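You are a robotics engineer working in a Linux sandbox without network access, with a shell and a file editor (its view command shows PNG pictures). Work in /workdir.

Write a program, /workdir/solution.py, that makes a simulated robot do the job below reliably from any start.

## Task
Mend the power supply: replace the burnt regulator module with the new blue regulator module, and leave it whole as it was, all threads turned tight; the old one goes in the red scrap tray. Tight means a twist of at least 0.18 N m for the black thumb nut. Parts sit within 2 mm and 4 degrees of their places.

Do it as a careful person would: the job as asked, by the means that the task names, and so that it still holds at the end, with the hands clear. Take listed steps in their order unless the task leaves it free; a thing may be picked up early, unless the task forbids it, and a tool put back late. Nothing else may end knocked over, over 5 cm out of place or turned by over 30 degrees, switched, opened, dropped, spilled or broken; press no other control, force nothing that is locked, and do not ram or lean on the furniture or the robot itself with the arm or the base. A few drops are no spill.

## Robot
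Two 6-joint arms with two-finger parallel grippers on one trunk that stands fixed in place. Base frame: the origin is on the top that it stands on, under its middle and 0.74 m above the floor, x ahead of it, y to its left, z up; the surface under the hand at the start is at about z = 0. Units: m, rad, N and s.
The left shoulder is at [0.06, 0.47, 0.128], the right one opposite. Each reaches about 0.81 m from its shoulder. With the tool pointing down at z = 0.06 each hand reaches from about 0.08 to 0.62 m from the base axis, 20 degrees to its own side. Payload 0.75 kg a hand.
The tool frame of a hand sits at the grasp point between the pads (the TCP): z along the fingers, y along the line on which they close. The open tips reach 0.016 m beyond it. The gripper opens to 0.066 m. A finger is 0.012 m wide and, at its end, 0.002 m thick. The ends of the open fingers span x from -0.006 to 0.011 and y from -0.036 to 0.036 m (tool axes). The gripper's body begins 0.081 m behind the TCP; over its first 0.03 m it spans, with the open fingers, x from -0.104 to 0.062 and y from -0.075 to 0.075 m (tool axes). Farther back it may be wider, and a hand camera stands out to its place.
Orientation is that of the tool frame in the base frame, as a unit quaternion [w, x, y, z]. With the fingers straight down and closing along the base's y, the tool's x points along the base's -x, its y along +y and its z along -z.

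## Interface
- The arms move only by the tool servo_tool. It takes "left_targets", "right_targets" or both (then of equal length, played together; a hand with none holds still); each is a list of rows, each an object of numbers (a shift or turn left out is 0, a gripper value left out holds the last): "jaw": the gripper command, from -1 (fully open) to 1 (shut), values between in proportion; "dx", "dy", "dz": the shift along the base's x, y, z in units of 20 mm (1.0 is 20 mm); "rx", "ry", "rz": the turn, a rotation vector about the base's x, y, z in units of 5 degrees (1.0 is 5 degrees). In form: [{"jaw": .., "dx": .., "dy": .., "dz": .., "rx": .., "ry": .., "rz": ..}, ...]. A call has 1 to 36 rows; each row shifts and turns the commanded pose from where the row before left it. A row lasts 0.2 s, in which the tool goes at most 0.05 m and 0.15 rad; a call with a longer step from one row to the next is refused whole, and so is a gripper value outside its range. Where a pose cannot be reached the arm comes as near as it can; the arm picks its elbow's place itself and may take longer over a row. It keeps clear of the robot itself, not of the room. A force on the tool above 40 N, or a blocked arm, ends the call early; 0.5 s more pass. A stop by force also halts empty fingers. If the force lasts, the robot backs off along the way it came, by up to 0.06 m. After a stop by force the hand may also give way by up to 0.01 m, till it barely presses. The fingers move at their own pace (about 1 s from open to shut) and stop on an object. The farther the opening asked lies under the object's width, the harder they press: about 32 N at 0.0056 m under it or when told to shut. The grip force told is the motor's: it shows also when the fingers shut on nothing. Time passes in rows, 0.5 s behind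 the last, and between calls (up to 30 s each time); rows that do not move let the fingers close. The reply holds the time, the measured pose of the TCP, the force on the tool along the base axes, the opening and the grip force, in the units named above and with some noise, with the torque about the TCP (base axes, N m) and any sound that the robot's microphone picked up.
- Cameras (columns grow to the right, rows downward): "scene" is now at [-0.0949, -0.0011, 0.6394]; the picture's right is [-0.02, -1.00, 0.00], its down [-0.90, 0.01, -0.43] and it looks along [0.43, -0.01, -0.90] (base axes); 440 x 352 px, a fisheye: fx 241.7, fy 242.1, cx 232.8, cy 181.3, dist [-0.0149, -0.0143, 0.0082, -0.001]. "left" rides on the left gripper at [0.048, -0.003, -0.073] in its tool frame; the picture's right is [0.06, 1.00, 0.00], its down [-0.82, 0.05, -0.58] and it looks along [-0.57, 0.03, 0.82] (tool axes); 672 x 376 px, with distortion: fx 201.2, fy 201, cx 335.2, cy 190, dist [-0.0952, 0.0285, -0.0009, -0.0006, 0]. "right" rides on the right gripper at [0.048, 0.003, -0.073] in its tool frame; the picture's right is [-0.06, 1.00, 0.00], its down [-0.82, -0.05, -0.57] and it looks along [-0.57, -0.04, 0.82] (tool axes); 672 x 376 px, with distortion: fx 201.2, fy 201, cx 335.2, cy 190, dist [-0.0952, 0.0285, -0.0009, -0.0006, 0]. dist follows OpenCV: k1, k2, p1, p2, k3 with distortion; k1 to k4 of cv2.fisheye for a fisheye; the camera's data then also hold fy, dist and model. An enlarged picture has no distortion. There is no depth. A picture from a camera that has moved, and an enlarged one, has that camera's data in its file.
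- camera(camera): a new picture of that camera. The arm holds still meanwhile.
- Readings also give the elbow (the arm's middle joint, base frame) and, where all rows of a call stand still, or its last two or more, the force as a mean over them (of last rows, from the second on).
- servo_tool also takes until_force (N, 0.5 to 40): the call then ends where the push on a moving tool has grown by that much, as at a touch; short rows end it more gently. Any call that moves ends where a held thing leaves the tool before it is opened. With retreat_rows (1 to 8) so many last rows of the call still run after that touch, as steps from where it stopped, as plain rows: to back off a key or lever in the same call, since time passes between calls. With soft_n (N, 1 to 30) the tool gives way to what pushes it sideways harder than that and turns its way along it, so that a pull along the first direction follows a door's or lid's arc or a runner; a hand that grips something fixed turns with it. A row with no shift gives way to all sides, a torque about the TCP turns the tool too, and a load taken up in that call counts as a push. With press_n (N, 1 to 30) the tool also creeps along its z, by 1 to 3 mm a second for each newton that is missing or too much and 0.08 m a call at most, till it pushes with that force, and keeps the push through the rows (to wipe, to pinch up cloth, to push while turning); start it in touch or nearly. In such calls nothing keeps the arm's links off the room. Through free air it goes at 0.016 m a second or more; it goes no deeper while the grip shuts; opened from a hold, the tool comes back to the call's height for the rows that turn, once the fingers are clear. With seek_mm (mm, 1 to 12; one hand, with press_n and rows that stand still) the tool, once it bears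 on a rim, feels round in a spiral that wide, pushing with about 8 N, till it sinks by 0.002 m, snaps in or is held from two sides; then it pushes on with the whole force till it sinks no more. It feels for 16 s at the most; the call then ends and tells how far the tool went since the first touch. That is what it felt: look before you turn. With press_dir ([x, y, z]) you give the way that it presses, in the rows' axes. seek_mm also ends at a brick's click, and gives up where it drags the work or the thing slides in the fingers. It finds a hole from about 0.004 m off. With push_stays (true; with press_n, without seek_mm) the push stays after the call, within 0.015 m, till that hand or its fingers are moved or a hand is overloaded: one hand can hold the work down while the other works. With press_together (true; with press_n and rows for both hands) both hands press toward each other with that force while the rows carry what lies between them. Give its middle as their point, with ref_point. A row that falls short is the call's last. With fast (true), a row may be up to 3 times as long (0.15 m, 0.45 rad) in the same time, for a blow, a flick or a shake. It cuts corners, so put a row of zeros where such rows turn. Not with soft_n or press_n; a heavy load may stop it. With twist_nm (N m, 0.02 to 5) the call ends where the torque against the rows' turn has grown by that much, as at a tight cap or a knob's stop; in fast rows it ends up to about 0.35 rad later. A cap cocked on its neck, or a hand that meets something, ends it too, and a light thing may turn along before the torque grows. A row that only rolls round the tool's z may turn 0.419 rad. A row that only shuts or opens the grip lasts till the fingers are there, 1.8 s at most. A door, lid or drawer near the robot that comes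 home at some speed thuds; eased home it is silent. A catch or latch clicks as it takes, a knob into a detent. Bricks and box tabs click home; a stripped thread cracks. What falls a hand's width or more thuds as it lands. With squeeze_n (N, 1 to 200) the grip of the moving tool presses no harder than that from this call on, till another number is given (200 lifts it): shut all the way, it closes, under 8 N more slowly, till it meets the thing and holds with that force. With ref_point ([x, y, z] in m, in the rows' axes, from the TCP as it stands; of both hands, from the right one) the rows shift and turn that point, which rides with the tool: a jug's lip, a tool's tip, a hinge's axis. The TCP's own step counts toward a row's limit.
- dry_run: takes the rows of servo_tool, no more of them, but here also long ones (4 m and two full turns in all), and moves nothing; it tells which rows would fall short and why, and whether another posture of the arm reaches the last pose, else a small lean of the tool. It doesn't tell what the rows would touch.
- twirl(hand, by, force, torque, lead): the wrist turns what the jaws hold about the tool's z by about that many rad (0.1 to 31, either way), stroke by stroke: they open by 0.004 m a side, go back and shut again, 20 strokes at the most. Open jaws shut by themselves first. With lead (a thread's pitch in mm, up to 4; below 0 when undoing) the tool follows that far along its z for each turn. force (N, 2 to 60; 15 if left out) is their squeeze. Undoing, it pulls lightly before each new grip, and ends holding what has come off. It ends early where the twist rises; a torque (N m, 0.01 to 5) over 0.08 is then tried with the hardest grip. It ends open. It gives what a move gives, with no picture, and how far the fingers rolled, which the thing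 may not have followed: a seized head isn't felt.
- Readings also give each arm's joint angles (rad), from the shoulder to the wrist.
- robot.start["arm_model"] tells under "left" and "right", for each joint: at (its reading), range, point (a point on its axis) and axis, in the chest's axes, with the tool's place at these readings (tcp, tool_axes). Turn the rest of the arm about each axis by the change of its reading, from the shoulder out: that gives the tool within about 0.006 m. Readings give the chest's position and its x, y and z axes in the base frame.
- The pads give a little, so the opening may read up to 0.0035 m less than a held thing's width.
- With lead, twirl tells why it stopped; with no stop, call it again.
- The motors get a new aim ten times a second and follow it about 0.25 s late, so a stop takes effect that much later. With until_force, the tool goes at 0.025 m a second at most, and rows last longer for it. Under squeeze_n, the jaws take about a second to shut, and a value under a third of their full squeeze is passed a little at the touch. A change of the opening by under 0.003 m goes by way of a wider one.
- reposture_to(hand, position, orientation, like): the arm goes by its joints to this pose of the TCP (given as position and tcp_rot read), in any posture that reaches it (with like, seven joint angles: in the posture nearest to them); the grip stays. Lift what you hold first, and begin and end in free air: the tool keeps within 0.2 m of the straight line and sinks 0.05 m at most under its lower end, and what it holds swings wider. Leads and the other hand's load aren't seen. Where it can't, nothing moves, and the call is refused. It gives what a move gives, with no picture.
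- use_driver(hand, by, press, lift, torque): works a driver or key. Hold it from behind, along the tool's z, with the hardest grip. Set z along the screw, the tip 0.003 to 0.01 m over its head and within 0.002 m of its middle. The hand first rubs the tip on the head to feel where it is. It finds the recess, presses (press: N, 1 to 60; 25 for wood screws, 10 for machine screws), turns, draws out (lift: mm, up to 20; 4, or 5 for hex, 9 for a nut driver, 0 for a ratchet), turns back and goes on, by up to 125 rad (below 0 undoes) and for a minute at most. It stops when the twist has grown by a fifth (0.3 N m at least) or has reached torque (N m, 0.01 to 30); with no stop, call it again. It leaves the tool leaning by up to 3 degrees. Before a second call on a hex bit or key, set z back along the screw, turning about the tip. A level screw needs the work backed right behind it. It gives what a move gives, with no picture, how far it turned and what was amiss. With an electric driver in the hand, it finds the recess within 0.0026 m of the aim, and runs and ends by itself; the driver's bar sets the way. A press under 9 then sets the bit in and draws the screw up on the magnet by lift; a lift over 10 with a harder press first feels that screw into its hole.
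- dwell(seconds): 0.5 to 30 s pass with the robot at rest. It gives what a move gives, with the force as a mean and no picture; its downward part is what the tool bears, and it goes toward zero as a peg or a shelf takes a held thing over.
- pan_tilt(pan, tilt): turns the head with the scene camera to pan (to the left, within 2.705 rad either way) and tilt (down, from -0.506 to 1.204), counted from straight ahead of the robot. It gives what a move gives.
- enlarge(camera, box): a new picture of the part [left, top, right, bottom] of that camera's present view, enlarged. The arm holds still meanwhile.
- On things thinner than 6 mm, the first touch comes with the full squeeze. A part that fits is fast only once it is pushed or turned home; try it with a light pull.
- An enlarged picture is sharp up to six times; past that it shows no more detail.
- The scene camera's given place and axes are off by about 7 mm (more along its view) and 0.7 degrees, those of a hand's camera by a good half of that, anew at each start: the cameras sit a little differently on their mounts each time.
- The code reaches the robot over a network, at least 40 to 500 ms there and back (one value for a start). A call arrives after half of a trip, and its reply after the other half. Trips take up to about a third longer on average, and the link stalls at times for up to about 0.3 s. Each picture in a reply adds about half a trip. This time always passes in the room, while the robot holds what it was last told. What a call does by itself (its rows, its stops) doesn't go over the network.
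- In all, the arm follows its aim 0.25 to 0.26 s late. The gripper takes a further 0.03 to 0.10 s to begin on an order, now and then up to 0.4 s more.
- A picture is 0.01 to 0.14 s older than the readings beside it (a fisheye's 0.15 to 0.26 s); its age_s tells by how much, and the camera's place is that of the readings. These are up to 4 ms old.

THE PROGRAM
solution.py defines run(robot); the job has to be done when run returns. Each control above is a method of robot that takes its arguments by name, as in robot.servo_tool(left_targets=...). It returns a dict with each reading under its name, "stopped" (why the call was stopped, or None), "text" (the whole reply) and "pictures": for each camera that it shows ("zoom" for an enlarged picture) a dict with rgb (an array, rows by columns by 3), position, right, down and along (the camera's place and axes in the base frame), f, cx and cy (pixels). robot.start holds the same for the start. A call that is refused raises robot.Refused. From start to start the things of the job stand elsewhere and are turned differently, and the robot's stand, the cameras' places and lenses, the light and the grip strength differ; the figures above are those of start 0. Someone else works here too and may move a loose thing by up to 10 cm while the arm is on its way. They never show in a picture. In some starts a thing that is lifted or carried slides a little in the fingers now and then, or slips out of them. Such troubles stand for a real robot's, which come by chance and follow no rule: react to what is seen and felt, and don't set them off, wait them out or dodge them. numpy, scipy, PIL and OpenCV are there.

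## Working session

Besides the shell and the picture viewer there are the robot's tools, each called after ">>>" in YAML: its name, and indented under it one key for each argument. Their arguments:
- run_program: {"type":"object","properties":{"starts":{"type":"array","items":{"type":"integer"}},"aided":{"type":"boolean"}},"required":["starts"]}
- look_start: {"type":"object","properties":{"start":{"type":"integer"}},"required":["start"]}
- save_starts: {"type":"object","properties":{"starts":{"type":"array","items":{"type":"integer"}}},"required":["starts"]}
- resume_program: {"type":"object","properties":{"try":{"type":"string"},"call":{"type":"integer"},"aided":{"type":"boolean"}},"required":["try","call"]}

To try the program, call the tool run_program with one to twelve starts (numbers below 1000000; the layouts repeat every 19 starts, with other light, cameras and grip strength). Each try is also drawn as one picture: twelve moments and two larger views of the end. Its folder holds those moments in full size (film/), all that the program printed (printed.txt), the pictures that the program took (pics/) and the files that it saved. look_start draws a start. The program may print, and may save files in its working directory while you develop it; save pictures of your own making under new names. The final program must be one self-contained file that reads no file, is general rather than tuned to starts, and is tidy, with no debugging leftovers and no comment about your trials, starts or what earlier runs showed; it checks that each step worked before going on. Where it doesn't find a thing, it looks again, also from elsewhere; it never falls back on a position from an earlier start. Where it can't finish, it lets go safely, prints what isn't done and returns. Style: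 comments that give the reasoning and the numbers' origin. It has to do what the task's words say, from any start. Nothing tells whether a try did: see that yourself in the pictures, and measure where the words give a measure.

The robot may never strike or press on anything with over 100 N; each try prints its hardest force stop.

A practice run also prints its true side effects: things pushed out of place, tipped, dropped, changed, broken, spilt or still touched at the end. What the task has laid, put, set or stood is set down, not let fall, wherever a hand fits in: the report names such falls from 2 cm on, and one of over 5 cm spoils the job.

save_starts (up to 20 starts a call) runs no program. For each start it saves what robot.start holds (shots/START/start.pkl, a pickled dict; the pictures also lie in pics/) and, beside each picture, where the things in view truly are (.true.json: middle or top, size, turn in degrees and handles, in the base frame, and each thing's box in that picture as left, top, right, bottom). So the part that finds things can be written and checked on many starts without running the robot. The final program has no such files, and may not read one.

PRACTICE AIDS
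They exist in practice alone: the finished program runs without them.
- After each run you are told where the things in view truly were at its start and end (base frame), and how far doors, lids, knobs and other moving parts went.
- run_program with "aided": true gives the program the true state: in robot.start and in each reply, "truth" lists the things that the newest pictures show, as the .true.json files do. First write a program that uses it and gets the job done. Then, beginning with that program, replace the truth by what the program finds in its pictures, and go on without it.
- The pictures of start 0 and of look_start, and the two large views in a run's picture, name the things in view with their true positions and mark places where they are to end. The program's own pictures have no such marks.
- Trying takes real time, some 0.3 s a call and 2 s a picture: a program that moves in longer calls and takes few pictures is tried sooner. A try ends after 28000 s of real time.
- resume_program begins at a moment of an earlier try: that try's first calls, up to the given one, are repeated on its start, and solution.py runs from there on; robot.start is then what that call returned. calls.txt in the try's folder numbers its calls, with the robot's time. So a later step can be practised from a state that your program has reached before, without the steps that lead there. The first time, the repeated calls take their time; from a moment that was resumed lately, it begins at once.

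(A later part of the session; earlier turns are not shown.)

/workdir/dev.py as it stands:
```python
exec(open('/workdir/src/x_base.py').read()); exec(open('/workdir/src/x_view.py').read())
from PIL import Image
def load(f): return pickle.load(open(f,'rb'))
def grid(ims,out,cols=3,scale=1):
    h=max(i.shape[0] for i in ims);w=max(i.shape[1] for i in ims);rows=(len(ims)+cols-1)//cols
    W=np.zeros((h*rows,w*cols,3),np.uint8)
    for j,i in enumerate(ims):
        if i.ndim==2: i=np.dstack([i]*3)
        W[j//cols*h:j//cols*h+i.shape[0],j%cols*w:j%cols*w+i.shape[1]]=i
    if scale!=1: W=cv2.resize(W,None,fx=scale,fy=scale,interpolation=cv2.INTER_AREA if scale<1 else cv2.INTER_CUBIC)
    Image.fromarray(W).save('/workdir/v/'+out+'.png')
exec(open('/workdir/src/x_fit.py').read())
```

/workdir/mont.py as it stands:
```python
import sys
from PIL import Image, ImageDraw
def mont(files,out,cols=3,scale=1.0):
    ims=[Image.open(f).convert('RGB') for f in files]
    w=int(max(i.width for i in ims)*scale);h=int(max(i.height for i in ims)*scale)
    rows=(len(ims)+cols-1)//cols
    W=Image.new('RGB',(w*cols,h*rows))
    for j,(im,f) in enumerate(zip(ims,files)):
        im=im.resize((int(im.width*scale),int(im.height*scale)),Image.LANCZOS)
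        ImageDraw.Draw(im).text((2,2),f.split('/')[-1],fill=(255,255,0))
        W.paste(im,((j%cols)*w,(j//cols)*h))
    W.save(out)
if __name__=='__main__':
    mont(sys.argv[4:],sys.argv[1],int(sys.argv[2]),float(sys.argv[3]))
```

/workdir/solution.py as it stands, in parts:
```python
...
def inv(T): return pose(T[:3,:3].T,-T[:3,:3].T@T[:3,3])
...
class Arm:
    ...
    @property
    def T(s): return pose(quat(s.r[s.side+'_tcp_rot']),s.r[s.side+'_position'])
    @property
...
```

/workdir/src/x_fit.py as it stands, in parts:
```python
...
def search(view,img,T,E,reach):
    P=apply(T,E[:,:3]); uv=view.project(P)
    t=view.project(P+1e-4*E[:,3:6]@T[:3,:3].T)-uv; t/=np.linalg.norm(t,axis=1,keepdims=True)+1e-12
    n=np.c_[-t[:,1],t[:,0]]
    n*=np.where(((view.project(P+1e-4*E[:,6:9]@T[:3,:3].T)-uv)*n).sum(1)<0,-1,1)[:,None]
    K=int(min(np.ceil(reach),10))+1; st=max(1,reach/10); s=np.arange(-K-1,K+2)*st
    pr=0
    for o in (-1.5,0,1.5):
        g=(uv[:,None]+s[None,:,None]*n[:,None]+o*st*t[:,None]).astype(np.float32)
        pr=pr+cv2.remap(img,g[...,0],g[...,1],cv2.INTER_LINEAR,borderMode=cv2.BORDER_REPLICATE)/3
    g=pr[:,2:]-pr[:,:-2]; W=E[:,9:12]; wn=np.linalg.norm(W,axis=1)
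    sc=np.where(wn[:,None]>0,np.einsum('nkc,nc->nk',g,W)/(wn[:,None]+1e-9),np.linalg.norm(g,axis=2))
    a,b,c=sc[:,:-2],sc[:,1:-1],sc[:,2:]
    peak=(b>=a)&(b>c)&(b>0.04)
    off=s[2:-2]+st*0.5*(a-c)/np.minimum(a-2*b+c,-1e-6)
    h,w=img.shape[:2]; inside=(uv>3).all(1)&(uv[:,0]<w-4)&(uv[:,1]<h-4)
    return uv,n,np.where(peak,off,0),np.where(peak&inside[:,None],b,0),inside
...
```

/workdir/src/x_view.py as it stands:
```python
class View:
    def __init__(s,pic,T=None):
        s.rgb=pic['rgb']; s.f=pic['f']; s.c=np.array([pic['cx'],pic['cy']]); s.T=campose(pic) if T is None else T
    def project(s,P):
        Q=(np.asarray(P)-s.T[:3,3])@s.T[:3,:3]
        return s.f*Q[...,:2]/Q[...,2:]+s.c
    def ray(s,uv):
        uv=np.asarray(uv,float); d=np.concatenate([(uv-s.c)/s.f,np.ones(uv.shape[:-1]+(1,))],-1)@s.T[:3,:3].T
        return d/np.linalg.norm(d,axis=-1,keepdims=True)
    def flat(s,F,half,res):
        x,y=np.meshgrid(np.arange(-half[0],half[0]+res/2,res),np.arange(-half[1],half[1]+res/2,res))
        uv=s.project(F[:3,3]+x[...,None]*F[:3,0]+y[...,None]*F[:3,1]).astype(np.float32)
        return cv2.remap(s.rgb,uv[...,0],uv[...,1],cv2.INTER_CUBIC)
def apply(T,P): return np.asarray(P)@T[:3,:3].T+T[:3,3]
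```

View /workdir/v/m.png

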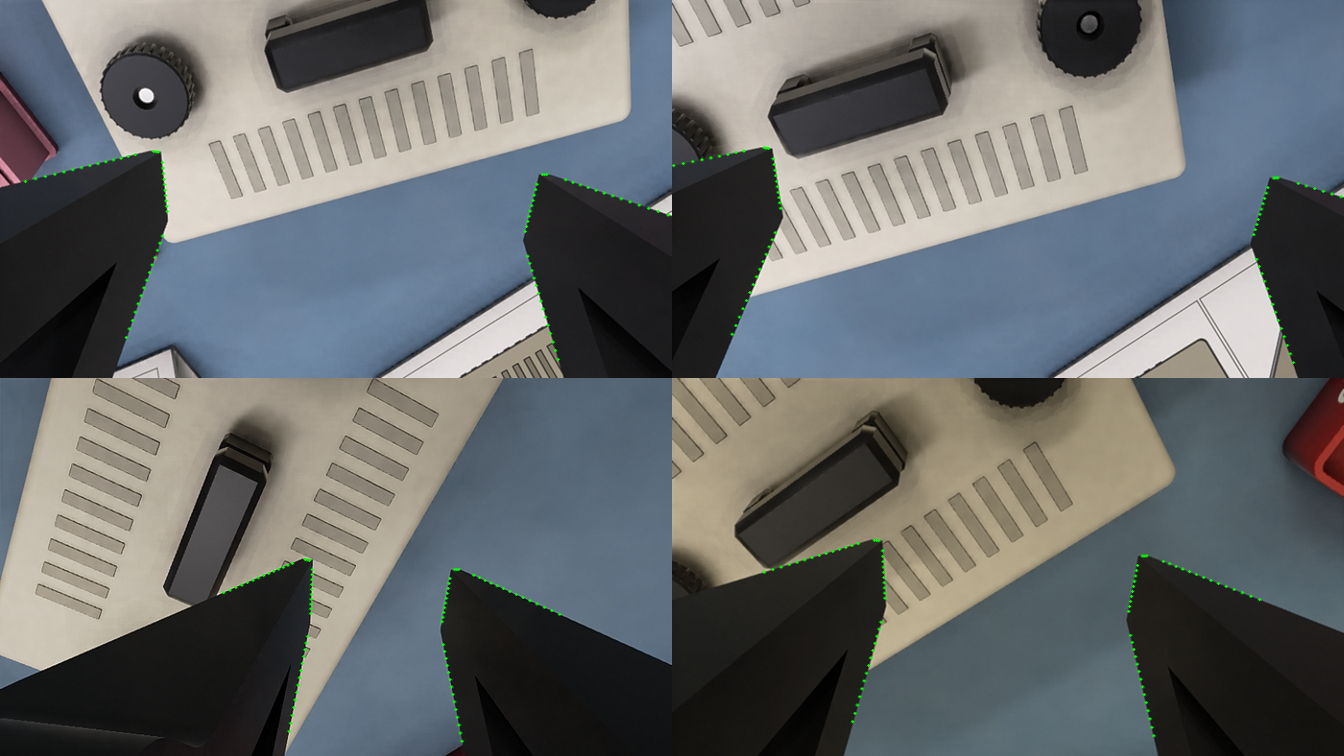

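```bash
cd /workdir
cat > src/a_geometry.py <<'EOF'
import itertools

import cv2
import numpy as np
from scipy.optimize import least_squares
from scipy.spatial.transform import Rotation

MM = 1e-3
DEG = np.pi / 180


class Trouble(Exception):
    """A step that could not be done or confirmed."""


# ---------------------------------------------------------------- geometry

def turn(vector):
    return cv2.Rodrigues(np.asarray(vector, float))[0]


def turn_vector(frame):
    return Rotation.from_matrix(frame[:3, :3]).as_rotvec()


def frame(position=(0, 0, 0), axes=np.eye(3)):
    result = np.eye(4)
    result[:3, :3], result[:3, 3] = axes, position
    return result


def shift(x=0.0, y=0.0, z=0.0):
    return frame((x, y, z))


def spin(x=0.0, y=0.0, z=0.0):
    return frame(axes=turn((x, y, z)))


def nudge(six):
    return frame(six[:3], turn(six[3:]))


def inverse(pose):
    return frame(-pose[:3, :3].T @ pose[:3, 3], pose[:3, :3].T)


def place(pose, points):
    return np.asarray(points, float) @ pose[:3, :3].T + pose[:3, 3]


def gap(start, end):
    """Shift and turn from one pose to another, in the base's axes."""
    return np.r_[end[:3, 3] - start[:3, 3], turn_vector(end[:3, :3] @ start[:3, :3].T)]


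def between(start, end, part):
    step = gap(start, end) * part
    return frame(start[:3, 3] + step[:3], turn(step[3:]) @ start[:3, :3])


def heading(pose):
    return np.arctan2(pose[1, 0], pose[0, 0])


def standing(x, y, yaw, z=0.0):
    return shift(x, y, z) @ spin(z=yaw)


def square(columns):
    """The rotation nearest to three axes that were rounded."""
    u, _, v = np.linalg.svd(np.array(columns, float).T)
    return u @ v


def unit(vector):
    return vector / (np.linalg.norm(vector, axis=-1, keepdims=True) + 1e-12)


def norm(vector):
    return np.linalg.norm(vector, axis=-1)


DOWN = spin(y=np.pi)  # fingers straight down, closing along y


class Chain:
    """The six moving joints of an arm, from robot.start["arm_model"]."""

    MOVING = [0, 1, 3, 4, 5, 6]

    def __init__(self, model, chest):
        self.at = np.array(model["at"])[self.MOVING]
        self.low, self.high = np.array(model["range"])[self.MOVING].T
        self.points = place(chest, np.array(model["point"])[self.MOVING])
        self.axes = unit(np.array(model["axis"])[self.MOVING] @ chest[:3, :3].T)
        self.tool = chest @ frame(model["tcp"], square(model["tool_axes"]))

    def links(self, joints):
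        """The tool's pose and every joint's point and axis."""
        axes, offset, points, ways = np.eye(3), np.zeros(3), [], []
        for point, axis, angle in zip(self.points, self.axes, joints - self.at):
            points.append(axes @ point + offset)
            ways.append(axes @ axis)
            axes = axes @ turn(axis * angle)
            offset = points[-1] - axes @ point
        return frame(offset, axes) @ self.tool, np.array(points), np.array(ways)

    def pose(self, joints):
        return self.links(joints)[0]

    def jacobian(self, joints):
        pose, points, ways = self.links(joints)
        return pose, np.vstack([np.cross(ways, pose[:3, 3] - points).T, ways.T])

    def solve(self, goal, joints):
        """Joint angles for a pose, by Newton steps from a posture; None if there are none."""
        for _ in range(30):
            pose, jacobian = self.jacobian(joints)
            error = gap(pose, goal)
            if np.abs(error).max() < 1e-6:
                return joints
            step = np.linalg.solve(jacobian.T @ jacobian + 1e-7 * np.eye(6), jacobian.T @ error)
            joints = joints + step * min(1.0, 0.5 / np.abs(step).max())
        return None

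EOF
cat > src/b_vision.py <<'EOF'

# ---------------------------------------------------------------- pictures

def camera_pose(picture):
    return frame(picture["position"], square([picture[k] for k in ("right", "down", "along")]))


def tone(rgb):
    """Log colours: a step in them does not depend on how bright the light is."""
    return np.log(rgb.astype(np.float32) + 12)


class View:
    """An enlarged (so undistorted) picture and the pose of its camera."""

    def __init__(self, picture, pose, tool=None, joints=None, opening=None):
        self.rgb, self.f = picture["rgb"], picture["f"]
        self.centre = np.array([picture["cx"], picture["cy"]])
        self.pose, self.tool, self.joints, self.opening = pose, tool, joints, opening
        self.eye = pose[:3, 3]

    def project(self, points):
        local = (np.asarray(points) - self.eye) @ self.pose[:3, :3]
        return self.f * local[..., :2] / np.maximum(local[..., 2:], 1e-3) + self.centre

    def shows(self, pixels):
        return ((pixels > 3) & (pixels < np.array(self.rgb.shape[1::-1]) - 4)).all(-1)

    def on_level(self, pixel, z):
        """Where the ray through a pixel meets the level z."""
        ray = self.pose[:3, :3] @ np.r_[(pixel - self.centre) / self.f, 1]
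        return self.eye + ray * (z - self.eye[2]) / ray[2]

    def flatten(self, plane, half, cell, image=None):
        """The picture as it lies on the x-y plane of a frame: columns along x, rows along y."""
        x, y = np.meshgrid(*(np.arange(-round(h / cell), round(h / cell) + 1) * cell for h in half))
        pixels = self.project(place(plane, np.dstack([x, y, 0 * x]))).astype(np.float32)
        image = self.rgb if image is None else image
        blur = 0.4 * cell * self.f / norm(plane[:3, 3] - self.eye)
        if blur > 0.5:
            image = cv2.GaussianBlur(image, (0, 0), blur)
        return cv2.remap(image, pixels[..., 0], pixels[..., 1], cv2.INTER_LINEAR)


# A model of a thing's edges is an array with a row for each sample: its point, the edge's
# direction, the direction to the inner side, and the step in log colour towards that side
# (zeros: any step).
DARKER, LIGHTER, ANY = (-1, -1, -1), (1, 1, 1), (0, 0, 0)


def edge(start, end, inward, step=ANY, spacing=2 * MM):
    start, end = np.array(start, float), np.array(end, float)
    length = norm(end - start)
    count = max(1, round(length / spacing))
    trim = min(0.6 * MM / length, 0.2)  # corners are blurred
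    parts = trim + (1 - 2 * trim) * (np.arange(count) + 0.5) / count
    rest = np.tile([*unit(end - start), *inward, *step], (count, 1))
    return np.c_[start + parts[:, None] * (end - start), rest]


def outline(corners, step=ANY, spacing=2 * MM):
    corners = np.array(corners, float)
    middle = corners.mean(0)
    return np.vstack([edge(a, b, unit(middle - (a + b) / 2), step, spacing)
                      for a, b in zip(corners, np.roll(corners, -1, 0))])


def rectangle(x0, x1, y0, y1, z):
    return np.array([[x0, y0, z], [x1, y0, z], [x1, y1, z], [x0, y1, z]])


def ring(centre, radius, step=ANY, count=24):
    angles = np.arange(count) * 2 * np.pi / count
    out = np.c_[np.cos(angles), np.sin(angles), 0 * angles]
    return np.c_[centre + radius * out, np.cross([0, 0, 1], out), -out, np.tile(step, (count, 1))]


def moved(pose, edges):
    axes = pose[:3, :3].T
    return np.c_[place(pose, edges[:, :3]), edges[:, 3:6] @ axes, edges[:, 6:9] @ axes, edges[:, 9:]]


def find_steps(view, image, edges, reach):
    """Colour steps across each sample (given in the base frame), within reach pixels of it."""
    pixels = view.project(edges[:, :3])
    along = unit(view.project(edges[:, :3] + 1e-4 * edges[:, 3:6]) - pixels)
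    across = np.c_[-along[:, 1], along[:, 0]]
    inward = view.project(edges[:, :3] + 1e-4 * edges[:, 6:9]) - pixels
    across *= np.where((inward * across).sum(1) < 0, -1, 1)[:, None]
    stride = max(1.0, reach / 10)
    count = int(np.ceil(reach / stride)) + 2
    offsets = np.arange(-count, count + 1) * stride
    profile = 0
    for side in (-1.5, 0, 1.5):
        grid = pixels[:, None] + offsets[:, None] * across[:, None] + side * stride * along[:, None]
        grid = grid.astype(np.float32)
        profile += cv2.remap(image, grid[..., 0], grid[..., 1], cv2.INTER_LINEAR,
                             borderMode=cv2.BORDER_REPLICATE) / 3
    slope = profile[:, 2:] - profile[:, :-2]
    wanted = edges[:, 9:]
    score = np.where(wanted.any(1)[:, None], np.einsum("nkc,nc->nk", slope, unit(wanted)), norm(slope))
    before, at, after = score[:, :-2], score[:, 1:-1], score[:, 2:]
    peak = (at >= before) & (at > after) & (at > 0.04) & view.shows(pixels)[:, None]
    where = offsets[2:-2] + stride * 0.5 * (before - after) / np.minimum(before - 2 * at + after, -1e-6)
    return pixels, across, np.where(peak, where, 0), np.where(peak, np.minimum(at / 0.25, 1), 0)


class Fit:
    """A thing's pose, found by drawing its model's edges onto the colour steps in pictures.

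    model(view, pose) gives the edges that should show. The search narrows through the given
    reaches (m); leeway (m and rad, in the thing's axes) ties the pose softly to the guess.
    """

    def __init__(self, views, guess, model, reaches, leeway=(0.02,) * 3 + (0.2,) * 3):
        pose, tie = guess, np.diag(1 / np.square(leeway))
        for reach in reaches:
            found = []
            for view in views:
                edges = model(view, pose)
                if len(edges):
                    span = max(2.5, reach * view.f / norm(place(pose, edges[:, :3].mean(0)) - view.eye))
                    image = cv2.GaussianBlur(tone(view.rgb), (0, 0), max(0.7, span / 10))
                    found.append((view, edges, span, *find_steps(view, image, moved(pose, edges), span)))
            for narrowing in (1.5, 2.5, 4, 5):
                self.stiffness, pull = np.zeros((6, 6)), np.zeros(6)
                self.matched = self.expected = 0
                for view, edges, span, pixels, across, where, strength in found:
                    width = max(0.6, span / narrowing)
                    local = (place(pose, edges[:, :3]) - view.eye) @ view.pose[:3, :3]
                    now = view.f * local[:, :2] / local[:, 2:] + view.centre
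                    misses = where - ((now - pixels) * across).sum(1)[:, None]
                    weights = strength / (1 + (misses / width) ** 2) ** 2
                    best = np.arange(len(edges)), weights.argmax(1)
                    miss, weight = misses[best], weights[best]
                    slope = view.f / local[:, 2:] * np.c_[across, -(across * local[:, :2]).sum(1) / local[:, 2]]
                    slope = slope @ view.pose[:3, :3].T @ pose[:3, :3]
                    slope = np.c_[slope, np.cross(edges[:, :3], slope)] / width
                    self.stiffness += slope.T @ (slope * weight[:, None])
                    pull += slope.T @ (weight * miss) / width
                    self.matched += int(((np.abs(miss) < 1.6 * width) & (weight > 0.1)).sum())
                    self.expected += int(view.shows(pixels).sum())
                back = inverse(pose) @ guess
                pull += tie @ np.r_[back[:3, 3], turn_vector(back)]
                pose = pose @ nudge(np.linalg.solve(self.stiffness + tie, pull))
        self.pose, self.views = pose, views
        self.share = self.matched / max(self.expected, 1)


def finger_edges(opening):
    """The outline of both fingertips in the tool frame, as measured in the hand's pictures."""
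    edges = []
    for side in (-1, 1):
        near, far, far_back, outer, outer_back = (
            (x * MM, side * (opening / 2 + y * MM), z * MM) for x, y, z in
            ((8.4, 0, 16.4), (-1.4, -0.13, 16.1), (-8.9, 1.96, -5), (8.3, 1.5, 16.85), (12.7, 11.15, -5)))
        edges += [edge(near, far, (0, side, 0), DARKER, 0.8 * MM),
                  edge(far, far_back, (0, side, 0), DARKER, 1.5 * MM),
                  edge(near, outer, (0, 0, -1), DARKER, 0.5 * MM),
                  edge(outer, outer_back, (0, 0, -1), DARKER, 1.5 * MM)]
    return np.vstack(edges)


def finger_corners(opening, side):
    """Corners of a hull round one finger (mm), from its tip back to the gripper's body."""
    corners = [(x, y, 17) for x in (-2, 9) for y in (-0.3, 2)]
    corners += [(x, y, z) for z, xs, ys in ((-5, (-9.5, 13.5), (1, 12)), (-45, (-22, 22), (4, 32)))
                for x in xs for y in ys]
    return (np.array(corners) * MM + (0, opening / 2, 0)) * (1, side, 1)


def behind_fingers(view, points):
    """Which points (base frame) a finger hides, or nearly hides, from a hand's camera."""
    if view.tool is None:
        return np.zeros(len(points), bool)
    mask = np.zeros(view.rgb.shape[:2], np.uint8)
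    for side in (-1, 1):
        corners = view.project(place(view.tool, finger_corners(view.opening, side)))
        cv2.fillConvexPoly(mask, cv2.convexHull(np.clip(corners, -9000, 9000).astype(np.int32)), 1)
    mask = cv2.dilate(mask, np.ones((9, 9), np.uint8))
    column, row = np.clip(view.project(points), 0, np.array(mask.shape[::-1]) - 1).astype(int).T
    return mask[row, column] > 0

EOF
cat > src/c_parts.py <<'EOF'

# ---------------------------------------------------------------- the parts

# The supply's frame lies on the table under its middle, x along its length.
COVER_TOP = 73 * MM
STUD_X = 58 * MM
VENT_CENTRES = [(8 * MM * i, y) for i in range(-6, 7) for y in (-32 * MM, 32 * MM)]
VENTS = np.vstack([outline(rectangle(x - 2 * MM, x + 2 * MM, y - 10 * MM, y + 10 * MM, COVER_TOP), DARKER, 4 * MM)
                   for x, y in VENT_CENTRES])


def cover_edges(view, pose):
    return VENTS[~behind_fingers(view, place(pose, VENTS[:, :3]))]


def find_cover(view, guess):
    """The cover's pose by its two rows of vents, from a guess within 3 cm and 12 degrees."""
    pattern = np.zeros((91, 117), np.float32)
    for x, y in np.round(np.array(VENT_CENTRES) / MM).astype(int):
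        pattern[35 + y:56 + y, 56 + x:61 + x] = 1
    best = (-1, None)
    for yaw in np.arange(-12, 13, 3) * DEG:
        plane = guess @ spin(z=yaw) @ shift(z=COVER_TOP)
        grey = tone(view.flatten(plane, (0.1, 0.085), MM)).mean(2)
        dents = cv2.morphologyEx(grey, cv2.MORPH_BLACKHAT, np.ones((1, 9), np.uint8))
        dents = np.where(dents < 0.7, np.minimum(dents, 0.2), 0).astype(np.float32)
        _, score, _, (x, y) = cv2.minMaxLoc(cv2.matchTemplate(dents, pattern, cv2.TM_CCOEFF_NORMED))
        if score > best[0]:
            best = (score, plane @ shift((x - 42) * MM, (y - 40) * MM, -COVER_TOP))
    fit = Fit([view], best[1], cover_edges, (3 * MM, 2 * MM, MM))
    for _ in range(2):  # the pattern repeats, so try its neighbours too
        fit = max((Fit([view], fit.pose @ shift(k * 8 * MM), cover_edges, (MM, 0.5 * MM)) for k in (0, -1, 1)),
                  key=lambda f: 2 * f.matched - f.expected)
    return fit if fit.share > 0.85 and fit.matched > 120 else None

EOF
cat > src/d_arm.py <<'EOF'

# ---------------------------------------------------------------- the arm

FULL_OPENING = 66 * MM
# Friction lets each joint rest anywhere in a band round its command: half its width (rad),
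# and the band's middle, which the arm's weight shifts.
HALF_BAND = np.array([3, 18, 9, 3, 5, 3]) * 1e-3
SAG = np.array([0, -8, -9, 0, 2, 0]) * 1e-3
STILL = {"dx": 0.0}


class Arm:
    """One arm and its camera. Poses are true ones: the joints' zero errors are allowed for."""

    def __init__(self, robot, side):
        start = robot.start
        self.robot, self.side = robot, side
        self.chain = Chain(start["arm_model"][side], frame(start["chest position"], square(start["chest axes"])))
        self.lens = start["pictures"][side]
        self.zero = np.zeros(6)
        self.note(start)
        self.told_mount = self.mount = inverse(self.chain.pose(self.reading)) @ camera_pose(self.lens)
        self.command, self.way, self.sag = self.reading, np.zeros(6), SAG.copy()
        self.sightings = []

    def note(self, reply):
        """Take in a reply. The tool's pose is read more finely than the joints are."""
        self.reply = reply
        w, x, y, z = reply[self.side + "_tcp_rot"]
        pose = frame(reply[self.side + "_position"], Rotation.from_quat([x, y, z, w]).as_matrix())
        coarse = np.array(reply[self.side + "_joint angles"])[Chain.MOVING]
        fine = self.chain.solve(pose, coarse)
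        self.reading = coarse if fine is None else fine
        self.opening = reply[self.side + "_gripper_width"]
        self.grip_force = reply[self.side + "_grasp_force"]
        self.force = np.array(reply[self.side + "_wrist_force"])
        self.torque = np.array(reply[self.side + "_wrist_torque"])
        return reply

    @property
    def joints(self):
        return self.reading + self.zero

    @property
    def pose(self):
        return self.chain.pose(self.joints)

    def posture(self, pose, margin=0.04):
        """Elbow-up joint angles for a pose, or None if it is out of comfortable reach."""
        out = pose[:3, 3] - 0.2 * pose[:3, 2] - self.chain.points[1]
        if norm(out) > 0.598:  # the wrist, 0.2 m behind the TCP, gets 0.606 m from the shoulder
            return None
        waist = np.arctan2(out[1], out[0]) * self.chain.axes[0, 2]
        seed = np.array([waist, 0.2, 1.3, 0, 1.6, 0])
        seed[5] = turn_vector(inverse(self.chain.pose(seed)) @ pose)[2] * np.sign(self.chain.axes[5] @ self.chain.tool[:3, 2])
        joints = self.chain.solve(pose, seed)
        if joints is None:
            return None
        joints[5] = (joints[5] + np.pi) % (2 * np.pi) - np.pi
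        reading = joints - self.zero
        inside = ((reading > self.chain.low + margin) & (reading < self.chain.high - margin)).all()
        return joints if inside and joints[4] > 0.3 else None

    # ---- moving

    def rows(self, commands):
        """servo_tool's rows for a series of joint commands."""
        rows, last = [], self.chain.pose(self.command)
        for self.command in commands:
            pose = self.chain.pose(self.command)
            step = gap(last, pose)
            count = int(max(norm(step[:3]) / 0.048, norm(step[3:]) / 0.145)) + 1
            values = np.r_[step[:3] / 0.02, step[3:] / (5 * DEG)] / count
            rows += [dict(zip(("dx", "dy", "dz", "rx", "ry", "rz"), map(float, values))) for _ in range(count)]
            last = pose
        return rows

    def play(self, rows, **options):
        """Run rows; returns why they were stopped, or None."""
        for first in range(0, len(rows), 36):
            reply = self.note(self.robot.servo_tool(**{self.side + "_targets": rows[first:first + 36]}, **options))
            if reply["stopped"]:
                self.forget_command()
                return reply["stopped"]
        return None

    def forget_command(self):
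        """After a stop or a feeling move the command lies about where the arm is."""
        self.command, self.way, self.sag = self.reading, np.zeros(6), SAG.copy()

    def commands(self, path):
        """Commands that lead each joint by its friction, so that it follows a joint path."""
        commands, anchor = [], self.joints
        for joints in path:
            moving = np.abs(joints - anchor) > 1.5e-3
            self.way = np.where(moving, np.sign(joints - anchor), self.way)
            anchor = np.where(moving, joints, anchor)
            commands.append(joints - self.zero + self.sag + self.way * HALF_BAND)
        return commands

    def follow(self, path, **options):
        before = self.reading
        stopped = self.play(self.rows(self.commands(path)), **options)
        if not stopped and not options:
            self.learn_sag(np.abs(self.reading - before) > 0.01)
        return stopped

    def learn_sag(self, which):
        self.sag = np.where(which, self.command - self.reading - self.way * HALF_BAND, self.sag)

    def line(self, goal, stride=0.02, start=None):
        """The joint path of a straight move, in strides of that length (m) for each row."""
        joints = self.joints if start is None else start
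        origin = self.chain.pose(joints)
        step = gap(origin, goal)
        count = int(max(norm(step[:3]) / stride, norm(step[3:]) / min(0.12, 8 * stride))) + 1
        path = []
        for k in range(1, count + 1):
            joints = self.chain.solve(between(origin, goal, k / count), joints)
            if joints is None:
                raise Trouble("a pose on the way is out of reach")
            path.append(joints)
        return path

    def swing(self, goal, start=None):
        """The joint path to a posture, straight in the joints and eased at both ends."""
        start = self.joints if start is None else start
        step = gap(self.chain.pose(start), self.chain.pose(goal))
        count = int(1.3 * max(norm(step[:3]) / 0.04, norm(step[3:]) / 0.14, np.abs(goal - start).max() / 0.14)) + 2
        parts = np.arange(1, count + 1) / count
        parts = 0.5 * parts + 0.25 * (1 - np.cos(np.pi * parts))
        return [start + part * (goal - start) for part in parts]

    def move(self, goal, stride=0.02, **options):
        return self.follow(self.line(goal, stride), **options)

    def settle(self, goal, way=(0, 0, -1), within=0.4 * MM, tries=5):
        """Bring the tool exactly to a pose near by, ready to go on in the given direction.

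        Each try takes the commands back across the friction bands and forward again, so every
        joint comes to rest on a known side of its band and follows corrections one to one.
        """
        target = self.chain.solve(goal, self.joints)
        if target is None:
            raise Trouble("a pose is out of reach")
        way = unit(np.array(way, float))
        rates = np.linalg.solve(self.chain.jacobian(target)[1], np.r_[way, 0, 0, 0])
        wanted = np.where(np.abs(rates) > 0.15, np.sign(rates), np.where(self.way < 0, -1, 1))
        for attempt in range(tries):
            error = gap(self.pose, goal)
            along = error[:3] @ way
            if (norm(error[:3] - along * way) < within and abs(along) < 3 * within
                    and norm(error[3:]) < 0.6 * DEG and (self.way == wanted).all()):
                break
            self.way = wanted
            command = target - self.zero + self.sag + wanted * HALF_BAND
            back = command - wanted * (2.2 * HALF_BAND + 3e-3)
            before = self.sag
            if self.play(self.rows([back, back, (back + command) / 2, command, command])):
                break
            self.learn_sag(True)
            if attempt > 1:
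                self.sag = (self.sag + before) / 2
        return norm(np.cross(gap(self.pose, goal)[:3], way))

    def jaws(self, opening, **options):
        self.play([{"jaw": float(np.clip(1 - 2 * opening / FULL_OPENING, -1, 1))}], **options)
        return self.opening

    # ---- seeing

    def look(self, points=None, margin=0.01):
        """An enlarged picture that takes in some points and a margin (m) round them."""
        lens = self.lens
        size = np.array(lens["rgb"].shape[1::-1])
        low, high = np.zeros(2), size
        if points is not None:
            local = place(inverse(self.pose @ self.mount), points)
            matrix = np.array([[lens["f"], 0, lens["cx"]], [0, lens["fy"], lens["cy"]], [0, 0, 1]])
            pixels = cv2.projectPoints(local, np.zeros(3), np.zeros(3), matrix, np.array(lens["dist"], float))[0][:, 0]
            pad = margin * lens["f"] / local[:, 2].mean()
            half = np.maximum(np.ptp(pixels, axis=0) / 2 + pad, size / 12)  # sharp up to six times
            half = np.minimum(half, size / 2)
            middle = np.clip((pixels.min(0) + pixels.max(0)) / 2, half, size - half)
            low, high = middle - half, middle + half
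        picture = self.robot.enlarge(camera=self.side, box=[int(v) for v in (*low, *high)])["pictures"]["zoom"]
        reading = self.chain.solve(camera_pose(picture) @ inverse(self.told_mount), self.reading)
        if reading is not None:
            self.reading = reading
        return View(picture, self.pose @ self.mount, self.pose, self.reading, self.opening)

    # ---- calibrating

    def sight_fingers(self):
        """Find the camera's true place on the hand from the two fingertips."""
        edges = finger_edges(self.opening)
        view = self.look(place(self.pose, edges[:, :3]), 8 * MM)
        fit = Fit([view], view.tool, lambda *_: edges, np.array([7, 5, 3, 1.5, 0.6, 0.3]) * MM,
                  (5 * MM,) * 3 + (0.2 * DEG,) * 3)
        if fit.share > 0.75:
            self.sight(fit, None)
        return fit

    def sight(self, fit, name):
        """Keep a fit of a thing that stands on the table (or of the fingers) for calibrate."""
        spread = np.linalg.inv(fit.stiffness + np.eye(6)) + np.diag(np.square([0.15 * MM] * 3 + [0.08 * DEG] * 3))
        view = fit.views[0]
        self.sightings.append((name, view.joints, inverse(view.pose) @ fit.pose,
                               np.linalg.cholesky(np.linalg.inv(spread)).T))

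    def calibrate(self):
        """Solve for the joints' zeros and the camera's mount; returns the poses of the things seen."""
        starts = {name: self.chain.pose(joints + self.zero) @ self.mount @ seen
                  for name, joints, seen, _ in self.sightings if name}
        names = list(starts)

        def misses(x):
            mount = self.told_mount @ nudge(x[6:12])
            things = dict(zip(names, x[12:].reshape(-1, 3)))
            # Expected errors, from the robot's description: 2 degrees a joint, 4 mm and 0.4 degrees at the camera.
            result = [x[:6] / (2 * DEG), x[6:9] / (4 * MM), x[9:12] / (0.4 * DEG)]
            for name, joints, seen, weight in self.sightings:
                model = inverse(self.chain.pose(joints + x[:6])) @ standing(*things[name]) if name else np.eye(4)
                miss = inverse(mount @ seen) @ model
                result.append(weight @ np.r_[miss[:3, 3], turn_vector(miss)])
            return np.concatenate(result)

        error = inverse(self.told_mount) @ self.mount
        x = np.r_[self.zero, error[:3, 3], turn_vector(error),
                  np.ravel([(*starts[n][:2, 3], heading(starts[n])) for n in names])]
        x = least_squares(misses, x, x_scale=0.01, max_nfev=8).x
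        solution = least_squares(misses, x, x_scale=0.01, loss="cauchy", f_scale=3, max_nfev=8)
        x = solution.x
        self.zero, self.mount = x[:6], self.told_mount @ nudge(x[6:12])
        self.misfit = solution.fun[12:].reshape(-1, 6)
        return {name: standing(*values) for name, values in zip(names, x[12:].reshape(-1, 3))}

EOF
cat > src/x_dbg.py <<'EOF'

import pickle, os, time
from PIL import Image
np.set_printoptions(precision=2, suppress=True, linewidth=170)
def truth(r,name): return [t for t in r['truth'] if t['name']==name and 'centre' in t]
def save(name,obj): pickle.dump(obj,open(name,'wb'))
def load(name): return pickle.load(open(name,'rb'))
def six(T): return np.r_[T[:3,3]/MM,turn_vector(T)/DEG]
def mmdeg(g): return np.r_[g[:3]/MM,g[3:]/DEG]
def said(r): return [l for l in r['text'].split('\n') if not l.startswith(('left_','right_','chest','head','t:','left joints','right joints'))]
def show(a,tag='',goal=None):
    print(tag,'t',a.reply['t'],'p',a.pose[:3,3]/MM,'' if goal is None else 'err %s'%mmdeg(gap(goal,a.pose)),'F',a.force,'M',a.torque,'w',a.opening,a.grip_force,a.reply['stopped'] or '',said(a.reply) or '')
def draw(view,T,E,scale=1,col=(0,255,0),im=None):
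    if im is None: im=cv2.resize(view.rgb,None,fx=scale,fy=scale,interpolation=cv2.INTER_CUBIC)
    for u in view.project(place(T,E[:,:3])):
        if np.abs(u).max()<5000: cv2.circle(im,tuple(int(round(x)) for x in ((u+.5)*scale-.5)*16),12,col,-1,cv2.LINE_AA,4)
    return im
def keep(a,name,**extra):
    save(name,dict(arm={k:v for k,v in a.__dict__.items() if k not in('robot','chain','reply')},chain=a.chain.__dict__,**extra))
def restore(robot,name,side='left'):
    d=load(name); a=Arm.__new__(Arm); a.__dict__.update(d['arm']); a.robot=robot
    a.chain=Chain.__new__(Chain); a.chain.__dict__.update(d['chain'])
    if robot: 
        a.reply=robot.start
        if side+'_position' in robot.start: a.note(robot.start)
    return a,d
def vd(v): return dict(v.__dict__)
def dv(d):
    v=View.__new__(View); v.__dict__.update(d); return v
EOF
cat > build.sh <<'EOF'
#!/bin/bash
cd /workdir; cat src/[a-w]_*.py "$@" > solution.py; python3 -c "import ast;ast.parse(open('solution.py').read())"
EOF
chmod +x build.sh
cat > src/x_e4.py <<'EOF'
def go(L,T):
    q=L.posture(T)
    if q is None: return False
    L.follow(L.swing(q)); return True
def calib(robot):
    L=Arm(robot,'left')
    c=truth(robot.start,'power supply cover')[0]; C=standing(*c['centre'][:2],c['yaw']*DEG)
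    out=unit(np.r_[C[:2,3]-L.chain.points[1,:2],0]); a0=np.arctan2(out[1],out[0])
    pts=rectangle(-.055,.055,-.045,.045,COVER_TOP)
    for i,(yaw,lx,ly) in enumerate([(0,0,-.2),(0,.4,-.2),(0,-.4,-.2),(0,0,-.6),(1.3,0,-.1),(-1.3,0,-.1)]):
        T=standing(*C[:2,3],a0,COVER_TOP)@spin(lx,ly)@spin(z=yaw)@DOWN@shift(.005,0,-.09)
        if not go(L,T): print('skip'); continue
        L.play([STILL]*2)
        if i==0:
            f=L.sight_fingers(); print('fingers',f.share,six(inverse(f.views[0].tool)@f.pose)); L.calibrate()
        v=L.look(place(C,pts),.02 if i<2 else .008); f=find_cover(v,C)
        if f is None: print('no cover'); continue
        L.sight(f,'s'); e=mmdeg(gap(C,f.pose)); C=L.calibrate()['s']
        print(i,f.matched,f.expected,e,'zero',L.zero/DEG,'mount',six(inverse(L.told_mount)@L.mount))
    print(L.misfit)
    return L,C,a0
def run(robot):
    L,C,a0=calib(robot)
    L.jaws(.04)
    N=C@shift(STUD_X)
    T=standing(*N[:2,3],a0,.0755+.016)@DOWN
    go(L,shift(z=.03)@T); show(L,'over',shift(z=.03)@T)
    for k in range(4):
        L.settle(shift(z=.018)@T,tries=1,within=0); show(L,'settle',shift(z=.018)@T)
    v=L.look(place(C,rectangle(-.0,.07,-.04,.04,.073))); f=find_cover(v,C); print(f and mmdeg(gap(C,f.pose)))
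    L.move(T,.005); show(L,'down',T)
    for k in range(2):
        L.settle(T,tries=1,within=0); show(L,'settle',T)
    L.look(place(N,rectangle(-.02,.02,-.02,.02,.08)))
    keep(L,'s1.pkl',C=C,a0=a0)
    for k in range(6):
        L.note(robot.twirl(hand='left',by=-6.3,lead=-1.0)); show(L,'twirl',T); print(L.reading)
        v=L.look(place(N,rectangle(-.02,.02,-.02,.02,.08)))
        if L.grip_force>3: break
EOF
./build.sh src/x_dbg.py src/x_e4.py
```

```text
(no output)
```

>>> run_program:
  starts: [8]
  aided: true

```text
start 8: the program ran to its end; ended at 173 s after 34 calls; force stops 0; side effects: psu cover is still touched; psu nut is still touched; picture: runs/007_start8/film.png
truly, at the start (base frame, m): power supply chassis middle [0.324, 0.06, 0.042], turned -80.0 degrees; power supply cover middle [0.324, 0.06, 0.053], turned -80.0 degrees; blue regulator module middle [0.199, 0.243, 0.01], turned -176.0 degrees; black thumb nut middle [0.314, 0.117, 0.079], turned -80.0 degrees; black thumb nut middle [0.333, 0.003, 0.079], turned -80.0 degrees; red scrap tray top [0.4, 0.259, 0.004], turned 128.0 degrees; holding bar middle [0.34, -0.423, 0.018], turned -90.0 degrees; pink bar rest middle [0.34, -0.423, 0.007], turned -90.0 degrees; red scrap tray middle [0.4, 0.259, 0.014], turned -52.0 degrees; pink module holder middle [0.285, 0.265, 0.011], turned -90.0 degrees; computer leaflet middle [0.614, -0.298, 0.133], turned -90.0 degrees; power supply leaflet middle [0.638, 0.165, 0.133], turned -99.0 degrees; green blade fuse middle [0.452, -0.172, 0.024], turned -90.0 degrees; program card middle [0.394, -0.127, 0.044], turned -90.0 degrees; sound card middle [0.362, -0.127, 0.044], turned -90.0 degrees; processor card middle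 [0.33, -0.127, 0.044], turned -90.0 degrees
truly, at the end (base frame, m): power supply chassis middle [0.321, 0.061, 0.042], turned -82.0 degrees; power supply cover middle [0.32, 0.061, 0.053], turned -82.0 degrees; blue regulator module middle [0.199, 0.243, 0.01], turned -176.0 degrees; black thumb nut middle [0.313, 0.119, 0.079], turned -82.0 degrees; black thumb nut middle [0.329, 0.004, 0.081], turned 5.0 degrees; red scrap tray top [0.4, 0.259, 0.004], turned 128.0 degrees; processor card middle [0.33, -0.127, 0.044], turned -90.0 degrees; serial card middle [0.298, -0.127, 0.044], turned -90.0 degrees; sound card middle [0.362, -0.127, 0.044], turned -90.0 degrees; video card middle [0.266, -0.127, 0.044], turned -90.0 degrees; program card middle [0.394, -0.127, 0.044], turned -90.0 degrees; pink card holder middle [0.315, -0.127, 0.018], turned -90.0 degrees; spacer sleeve middle [0.452, -0.078, 0.046], turned 90.0 degrees; memory card middle [0.234, -0.127, 0.044], turned -90.0 degrees; spacer sleeve middle [0.452, -0.124, 0.046], turned 90.0 degrees; holding bar middle [0.34, -0.423, 0.018], turned -90.0 degrees
 3.18] mount [-0.24 -0.66  3.   -0.16  0.52 -0.02]
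2 312 312 [ 0.54  0.12 -0.32 -0.29 -0.22  0.12] zero [-0.    0.38 -0.15 -1.81  1.3   3.6 ] mount [-0.52 -0.63  3.   -0.13  0.65  0.  ]
3 307 312 [ 0.41 -0.27  0.56 -0.12  0.01  0.11] zero [ 0.    0.15  0.21 -1.86  1.14  3.52] mount [-0.38 -0.49  2.9  -0.05  0.57 -0.01]
4 308 309 [-1.46 -0.86 -0.25 -0.14  0.28 -0.12] zero [-0.    0.19  0.16 -1.95  1.3   3.48] mount [-0.34 -0.55  2.94 -0.22  0.41 -0.05]
5 312 312 [ 0.13  0.05  0.07  0.02  0.25 -0.06] zero [ 0.    0.18  0.18 -1.95  1.27  3.47] mount [-0.45 -0.45  3.02 -0.21  0.44 -0.05]
[[ 1.86  2.27  1.    0.38  0.59  0.66]
 [ 0.17  0.33  0.75  0.5   0.32  0.38]
 [-0.4  -3.31 -1.06  1.15 -0.57  0.51]
 [ 0.84  1.54  0.24  0.65  1.18 -0.71]
 [-0.1  -0.69 -1.09 -0.17  0.77 -0.44]
 [-0.3   1.65  1.48  0.52  0.13  0.5 ]
 [-0.11 -0.94 -0.19  1.23 -0.18  0.62]]
over t 34.5 p [333.1    6.92 118.56] err [ 0.43  0.25 -2.94  0.31 -0.56 -0.43] F [-5.7  9.8 -2.5] M [-0.1  -0.03  0.  ] w 0.0402 0.0  
settle t 36.2 p [332.74   6.08 107.88] err [ 0.07 -0.59 -1.62 -0.08 -0.08  0.26] F [ 0.5 -0.3  2.2] M [0.15 0.1  0.02] w 0.0402 0.1  
settle t 38.0 p [332.91   7.39 107.47] err [ 0.24  0.73 -2.03 -0.06  0.18  0.26] F [ 2.1 -3.7  2.8] M [ 0.08  0.11 -0.03] w 0.0402 0.0  
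settle t 39.7 p [331.96   6.56 111.4 ] err [-0.71 -0.11  1.9   0.08 -0.04 -0.07] F [ 1.4 -0.4  2.2] M [ 0.04  0.1  -0.02] w 0.0402 0.0  
settle t 41.4 p [332.35   6.87 110.1 ] err [-0.32  0.2   0.6   0.08 -0.03 -0.08] F [ 1.6 -1.6  2.8] M [ 0.09  0.14 -0.04] w 0.0402 0.1  
[ 0.88 -0.14 -0.03 -0.15  0.05 -0.06]
down t 43.4 p [332.15   6.06  90.69] err [-0.51 -0.61 -0.81  0.1   0.23 -0.09] F [ 0.8 -1.8  2.6] M [ 0.11  0.04 -0.04] w 0.0402 0.1  
settle t 45.1 p [333.41   7.28  89.07] err [ 0.74  0.61 -2.43 -0.11  0.1  -0.21] F [ 5.4 -5.9 10.7] M [ 0.19  0.14 -0.01] w 0.0402 0.0  
settle t 46.9 p [331.89   5.13  94.96] err [-0.78 -1.54  3.46 -0.29 -0.22  0.08] F [ 1.1 -1.1  1.6] M [ 0.18  0.03 -0.08] w 0.0402 0.1  
twirl t 136.6 p [330.89   4.63  97.06] err [-1.78 -2.04  5.56  0.46  0.47 68.1 ] F [-1.4  0.  -4.7] M [-0.23 -0.1  -0.11] w 0.0645 0.0  ['fingers rolled: -6.301', 'strokes: 5']
[1.04 0.71 0.93 0.04 1.49 1.17]
twirl t 172.3 p [327.    11.89  89.61] err [ -5.67   5.22  -1.89   2.21  -0.78 175.1 ] F [ 3.3 -6.2  3. ] M [ 0.29 -0.05 -0.15] w 0.0228 12.4 the arm has no room for the strokes ['fingers rolled: -1.292', 'strokes: 4', 'stopped: the arm has no room for the strokes']
[1.04 0.68 0.99 0.05 1.46 3.03]
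```

```bash
cd /workdir; cat runs/007_start8/printed.txt; tail -14 runs/007_start8/calls.txt
```

```text
fingers 0.9347826086956522 [ 1.35 -0.72 -2.71  0.14  0.09  0.19]
0 296 296 [-6.35 -9.49  3.77 -2.13  0.56 -3.65] zero [ 0.    0.04  0.33 -1.63  1.04 -0.29] mount [ 0.43 -0.53  3.01 -0.07  0.16 -0.08]
1 290 310 [-0.01  1.83 -0.39  1.43  0.82  0.27] zero [ 0.    0.45 -0.23 -1.89  1.2   3.18] mount [-0.24 -0.66  3.   -0.16  0.52 -0.02]
2 312 312 [ 0.54  0.12 -0.32 -0.29 -0.22  0.12] zero [-0.    0.38 -0.15 -1.81  1.3   3.6 ] mount [-0.52 -0.63  3.   -0.13  0.65  0.  ]
3 307 312 [ 0.41 -0.27  0.56 -0.12  0.01  0.11] zero [ 0.    0.15  0.21 -1.86  1.14  3.52] mount [-0.38 -0.49  2.9  -0.05  0.57 -0.01]
4 308 309 [-1.46 -0.86 -0.25 -0.14  0.28 -0.12] zero [-0.    0.19  0.16 -1.95  1.3   3.48] mount [-0.34 -0.55  2.94 -0.22  0.41 -0.05]
5 312 312 [ 0.13  0.05  0.07  0.02  0.25 -0.06] zero [ 0.    0.18  0.18 -1.95  1.27  3.47] mount [-0.45 -0.45  3.02 -0.21  0.44 -0.05]
[[ 1.86  2.27  1.    0.38  0.59  0.66]
 [ 0.17  0.33  0.75  0.5   0.32  0.38]
 [-0.4  -3.31 -1.06  1.15 -0.57  0.51]
 [ 0.84  1.54  0.24  0.65  1.18 -0.71]
 [-0.1  -0.69 -1.09 -0.17  0.77 -0.44]
 [-0.3   1.65  1.48  0.52  0.13  0.5 ]
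 [-0.11 -0.94 -0.19  1.23 -0.18  0.62]]
over t 34.5 p [333.1    6.92 118.56] err [ 0.43  0.25 -2.94  0.31 -0.56 -0.43] F [-5.7  9.8 -2.5] M [-0.1  -0.03  0.  ] w 0.0402 0.0  
settle t 36.2 p [332.74   6.08 107.88] err [ 0.07 -0.59 -1.62 -0.08 -0.08  0.26] F [ 0.5 -0.3  2.2] M [0.15 0.1  0.02] w 0.0402 0.1  
settle t 38.0 p [332.91   7.39 107.47] err [ 0.24  0.73 -2.03 -0.06  0.18  0.26] F [ 2.1 -3.7  2.8] M [ 0.08  0.11 -0.03] w 0.0402 0.0  
settle t 39.7 p [331.96   6.56 111.4 ] err [-0.71 -0.11  1.9   0.08 -0.04 -0.07] F [ 1.4 -0.4  2.2] M [ 0.04  0.1  -0.02] w 0.0402 0.0  
settle t 41.4 p [332.35   6.87 110.1 ] err [-0.32  0.2   0.6   0.08 -0.03 -0.08] F [ 1.6 -1.6  2.8] M [ 0.09  0.14 -0.04] w 0.0402 0.1  
[ 0.88 -0.14 -0.03 -0.15  0.05 -0.06]
down t 43.4 p [332.15   6.06  90.69] err [-0.51 -0.61 -0.81  0.1   0.23 -0.09] F [ 0.8 -1.8  2.6] M [ 0.11  0.04 -0.04] w 0.0402 0.1  
settle t 45.1 p [333.41   7.28  89.07] err [ 0.74  0.61 -2.43 -0.11  0.1  -0.21] F [ 5.4 -5.9 10.7] M [ 0.19  0.14 -0.01] w 0.0402 0.0  
settle t 46.9 p [331.89   5.13  94.96] err [-0.78 -1.54  3.46 -0.29 -0.22  0.08] F [ 1.1 -1.1  1.6] M [ 0.18  0.03 -0.08] w 0.0402 0.1  
twirl t 136.6 p [330.89   4.63  97.06] err [-1.78 -2.04  5.56  0.46  0.47 68.1 ] F [-1.4  0.  -4.7] M [-0.23 -0.1  -0.11] w 0.0645 0.0  ['fingers rolled: -6.301', 'strokes: 5']
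[1.04 0.71 0.93 0.04 1.49 1.17]
twirl t 172.3 p [327.    11.89  89.61] err [ -5.67   5.22  -1.89   2.21  -0.78 175.1 ] F [ 3.3 -6.2  3. ] M [ 0.29 -0.05 -0.15] w 0.0228 12.4 the arm has no room for the strokes ['fingers rolled: -1.292', 'strokes: 4', 'stopped: the arm has no room for the strokes']
[1.04 0.68 0.99 0.05 1.46 3.03]
21 34.5 s servo_tool
22 36.2 s servo_tool
23 38.0 s servo_tool
24 39.7 s servo_tool
25 41.4 s servo_tool
26 41.7 s enlarge
27 43.4 s servo_tool
28 45.1 s servo_tool
29 46.9 s servo_tool
30 47.1 s enlarge
31 136.6 s twirl
32 136.8 s enlarge
33 172.3 s twirl
34 172.5 s enlarge
```

```bash
cd /workdir; ls runs/007_start8/pics | grep png | tail -4; python3 mont.py v/m.png 2 1 $(ls runs/007_start8/pics/*zoom.png | tail -4)
```

```text
032_zoom.png
037_zoom.png
040_zoom.png
043_zoom.png
```

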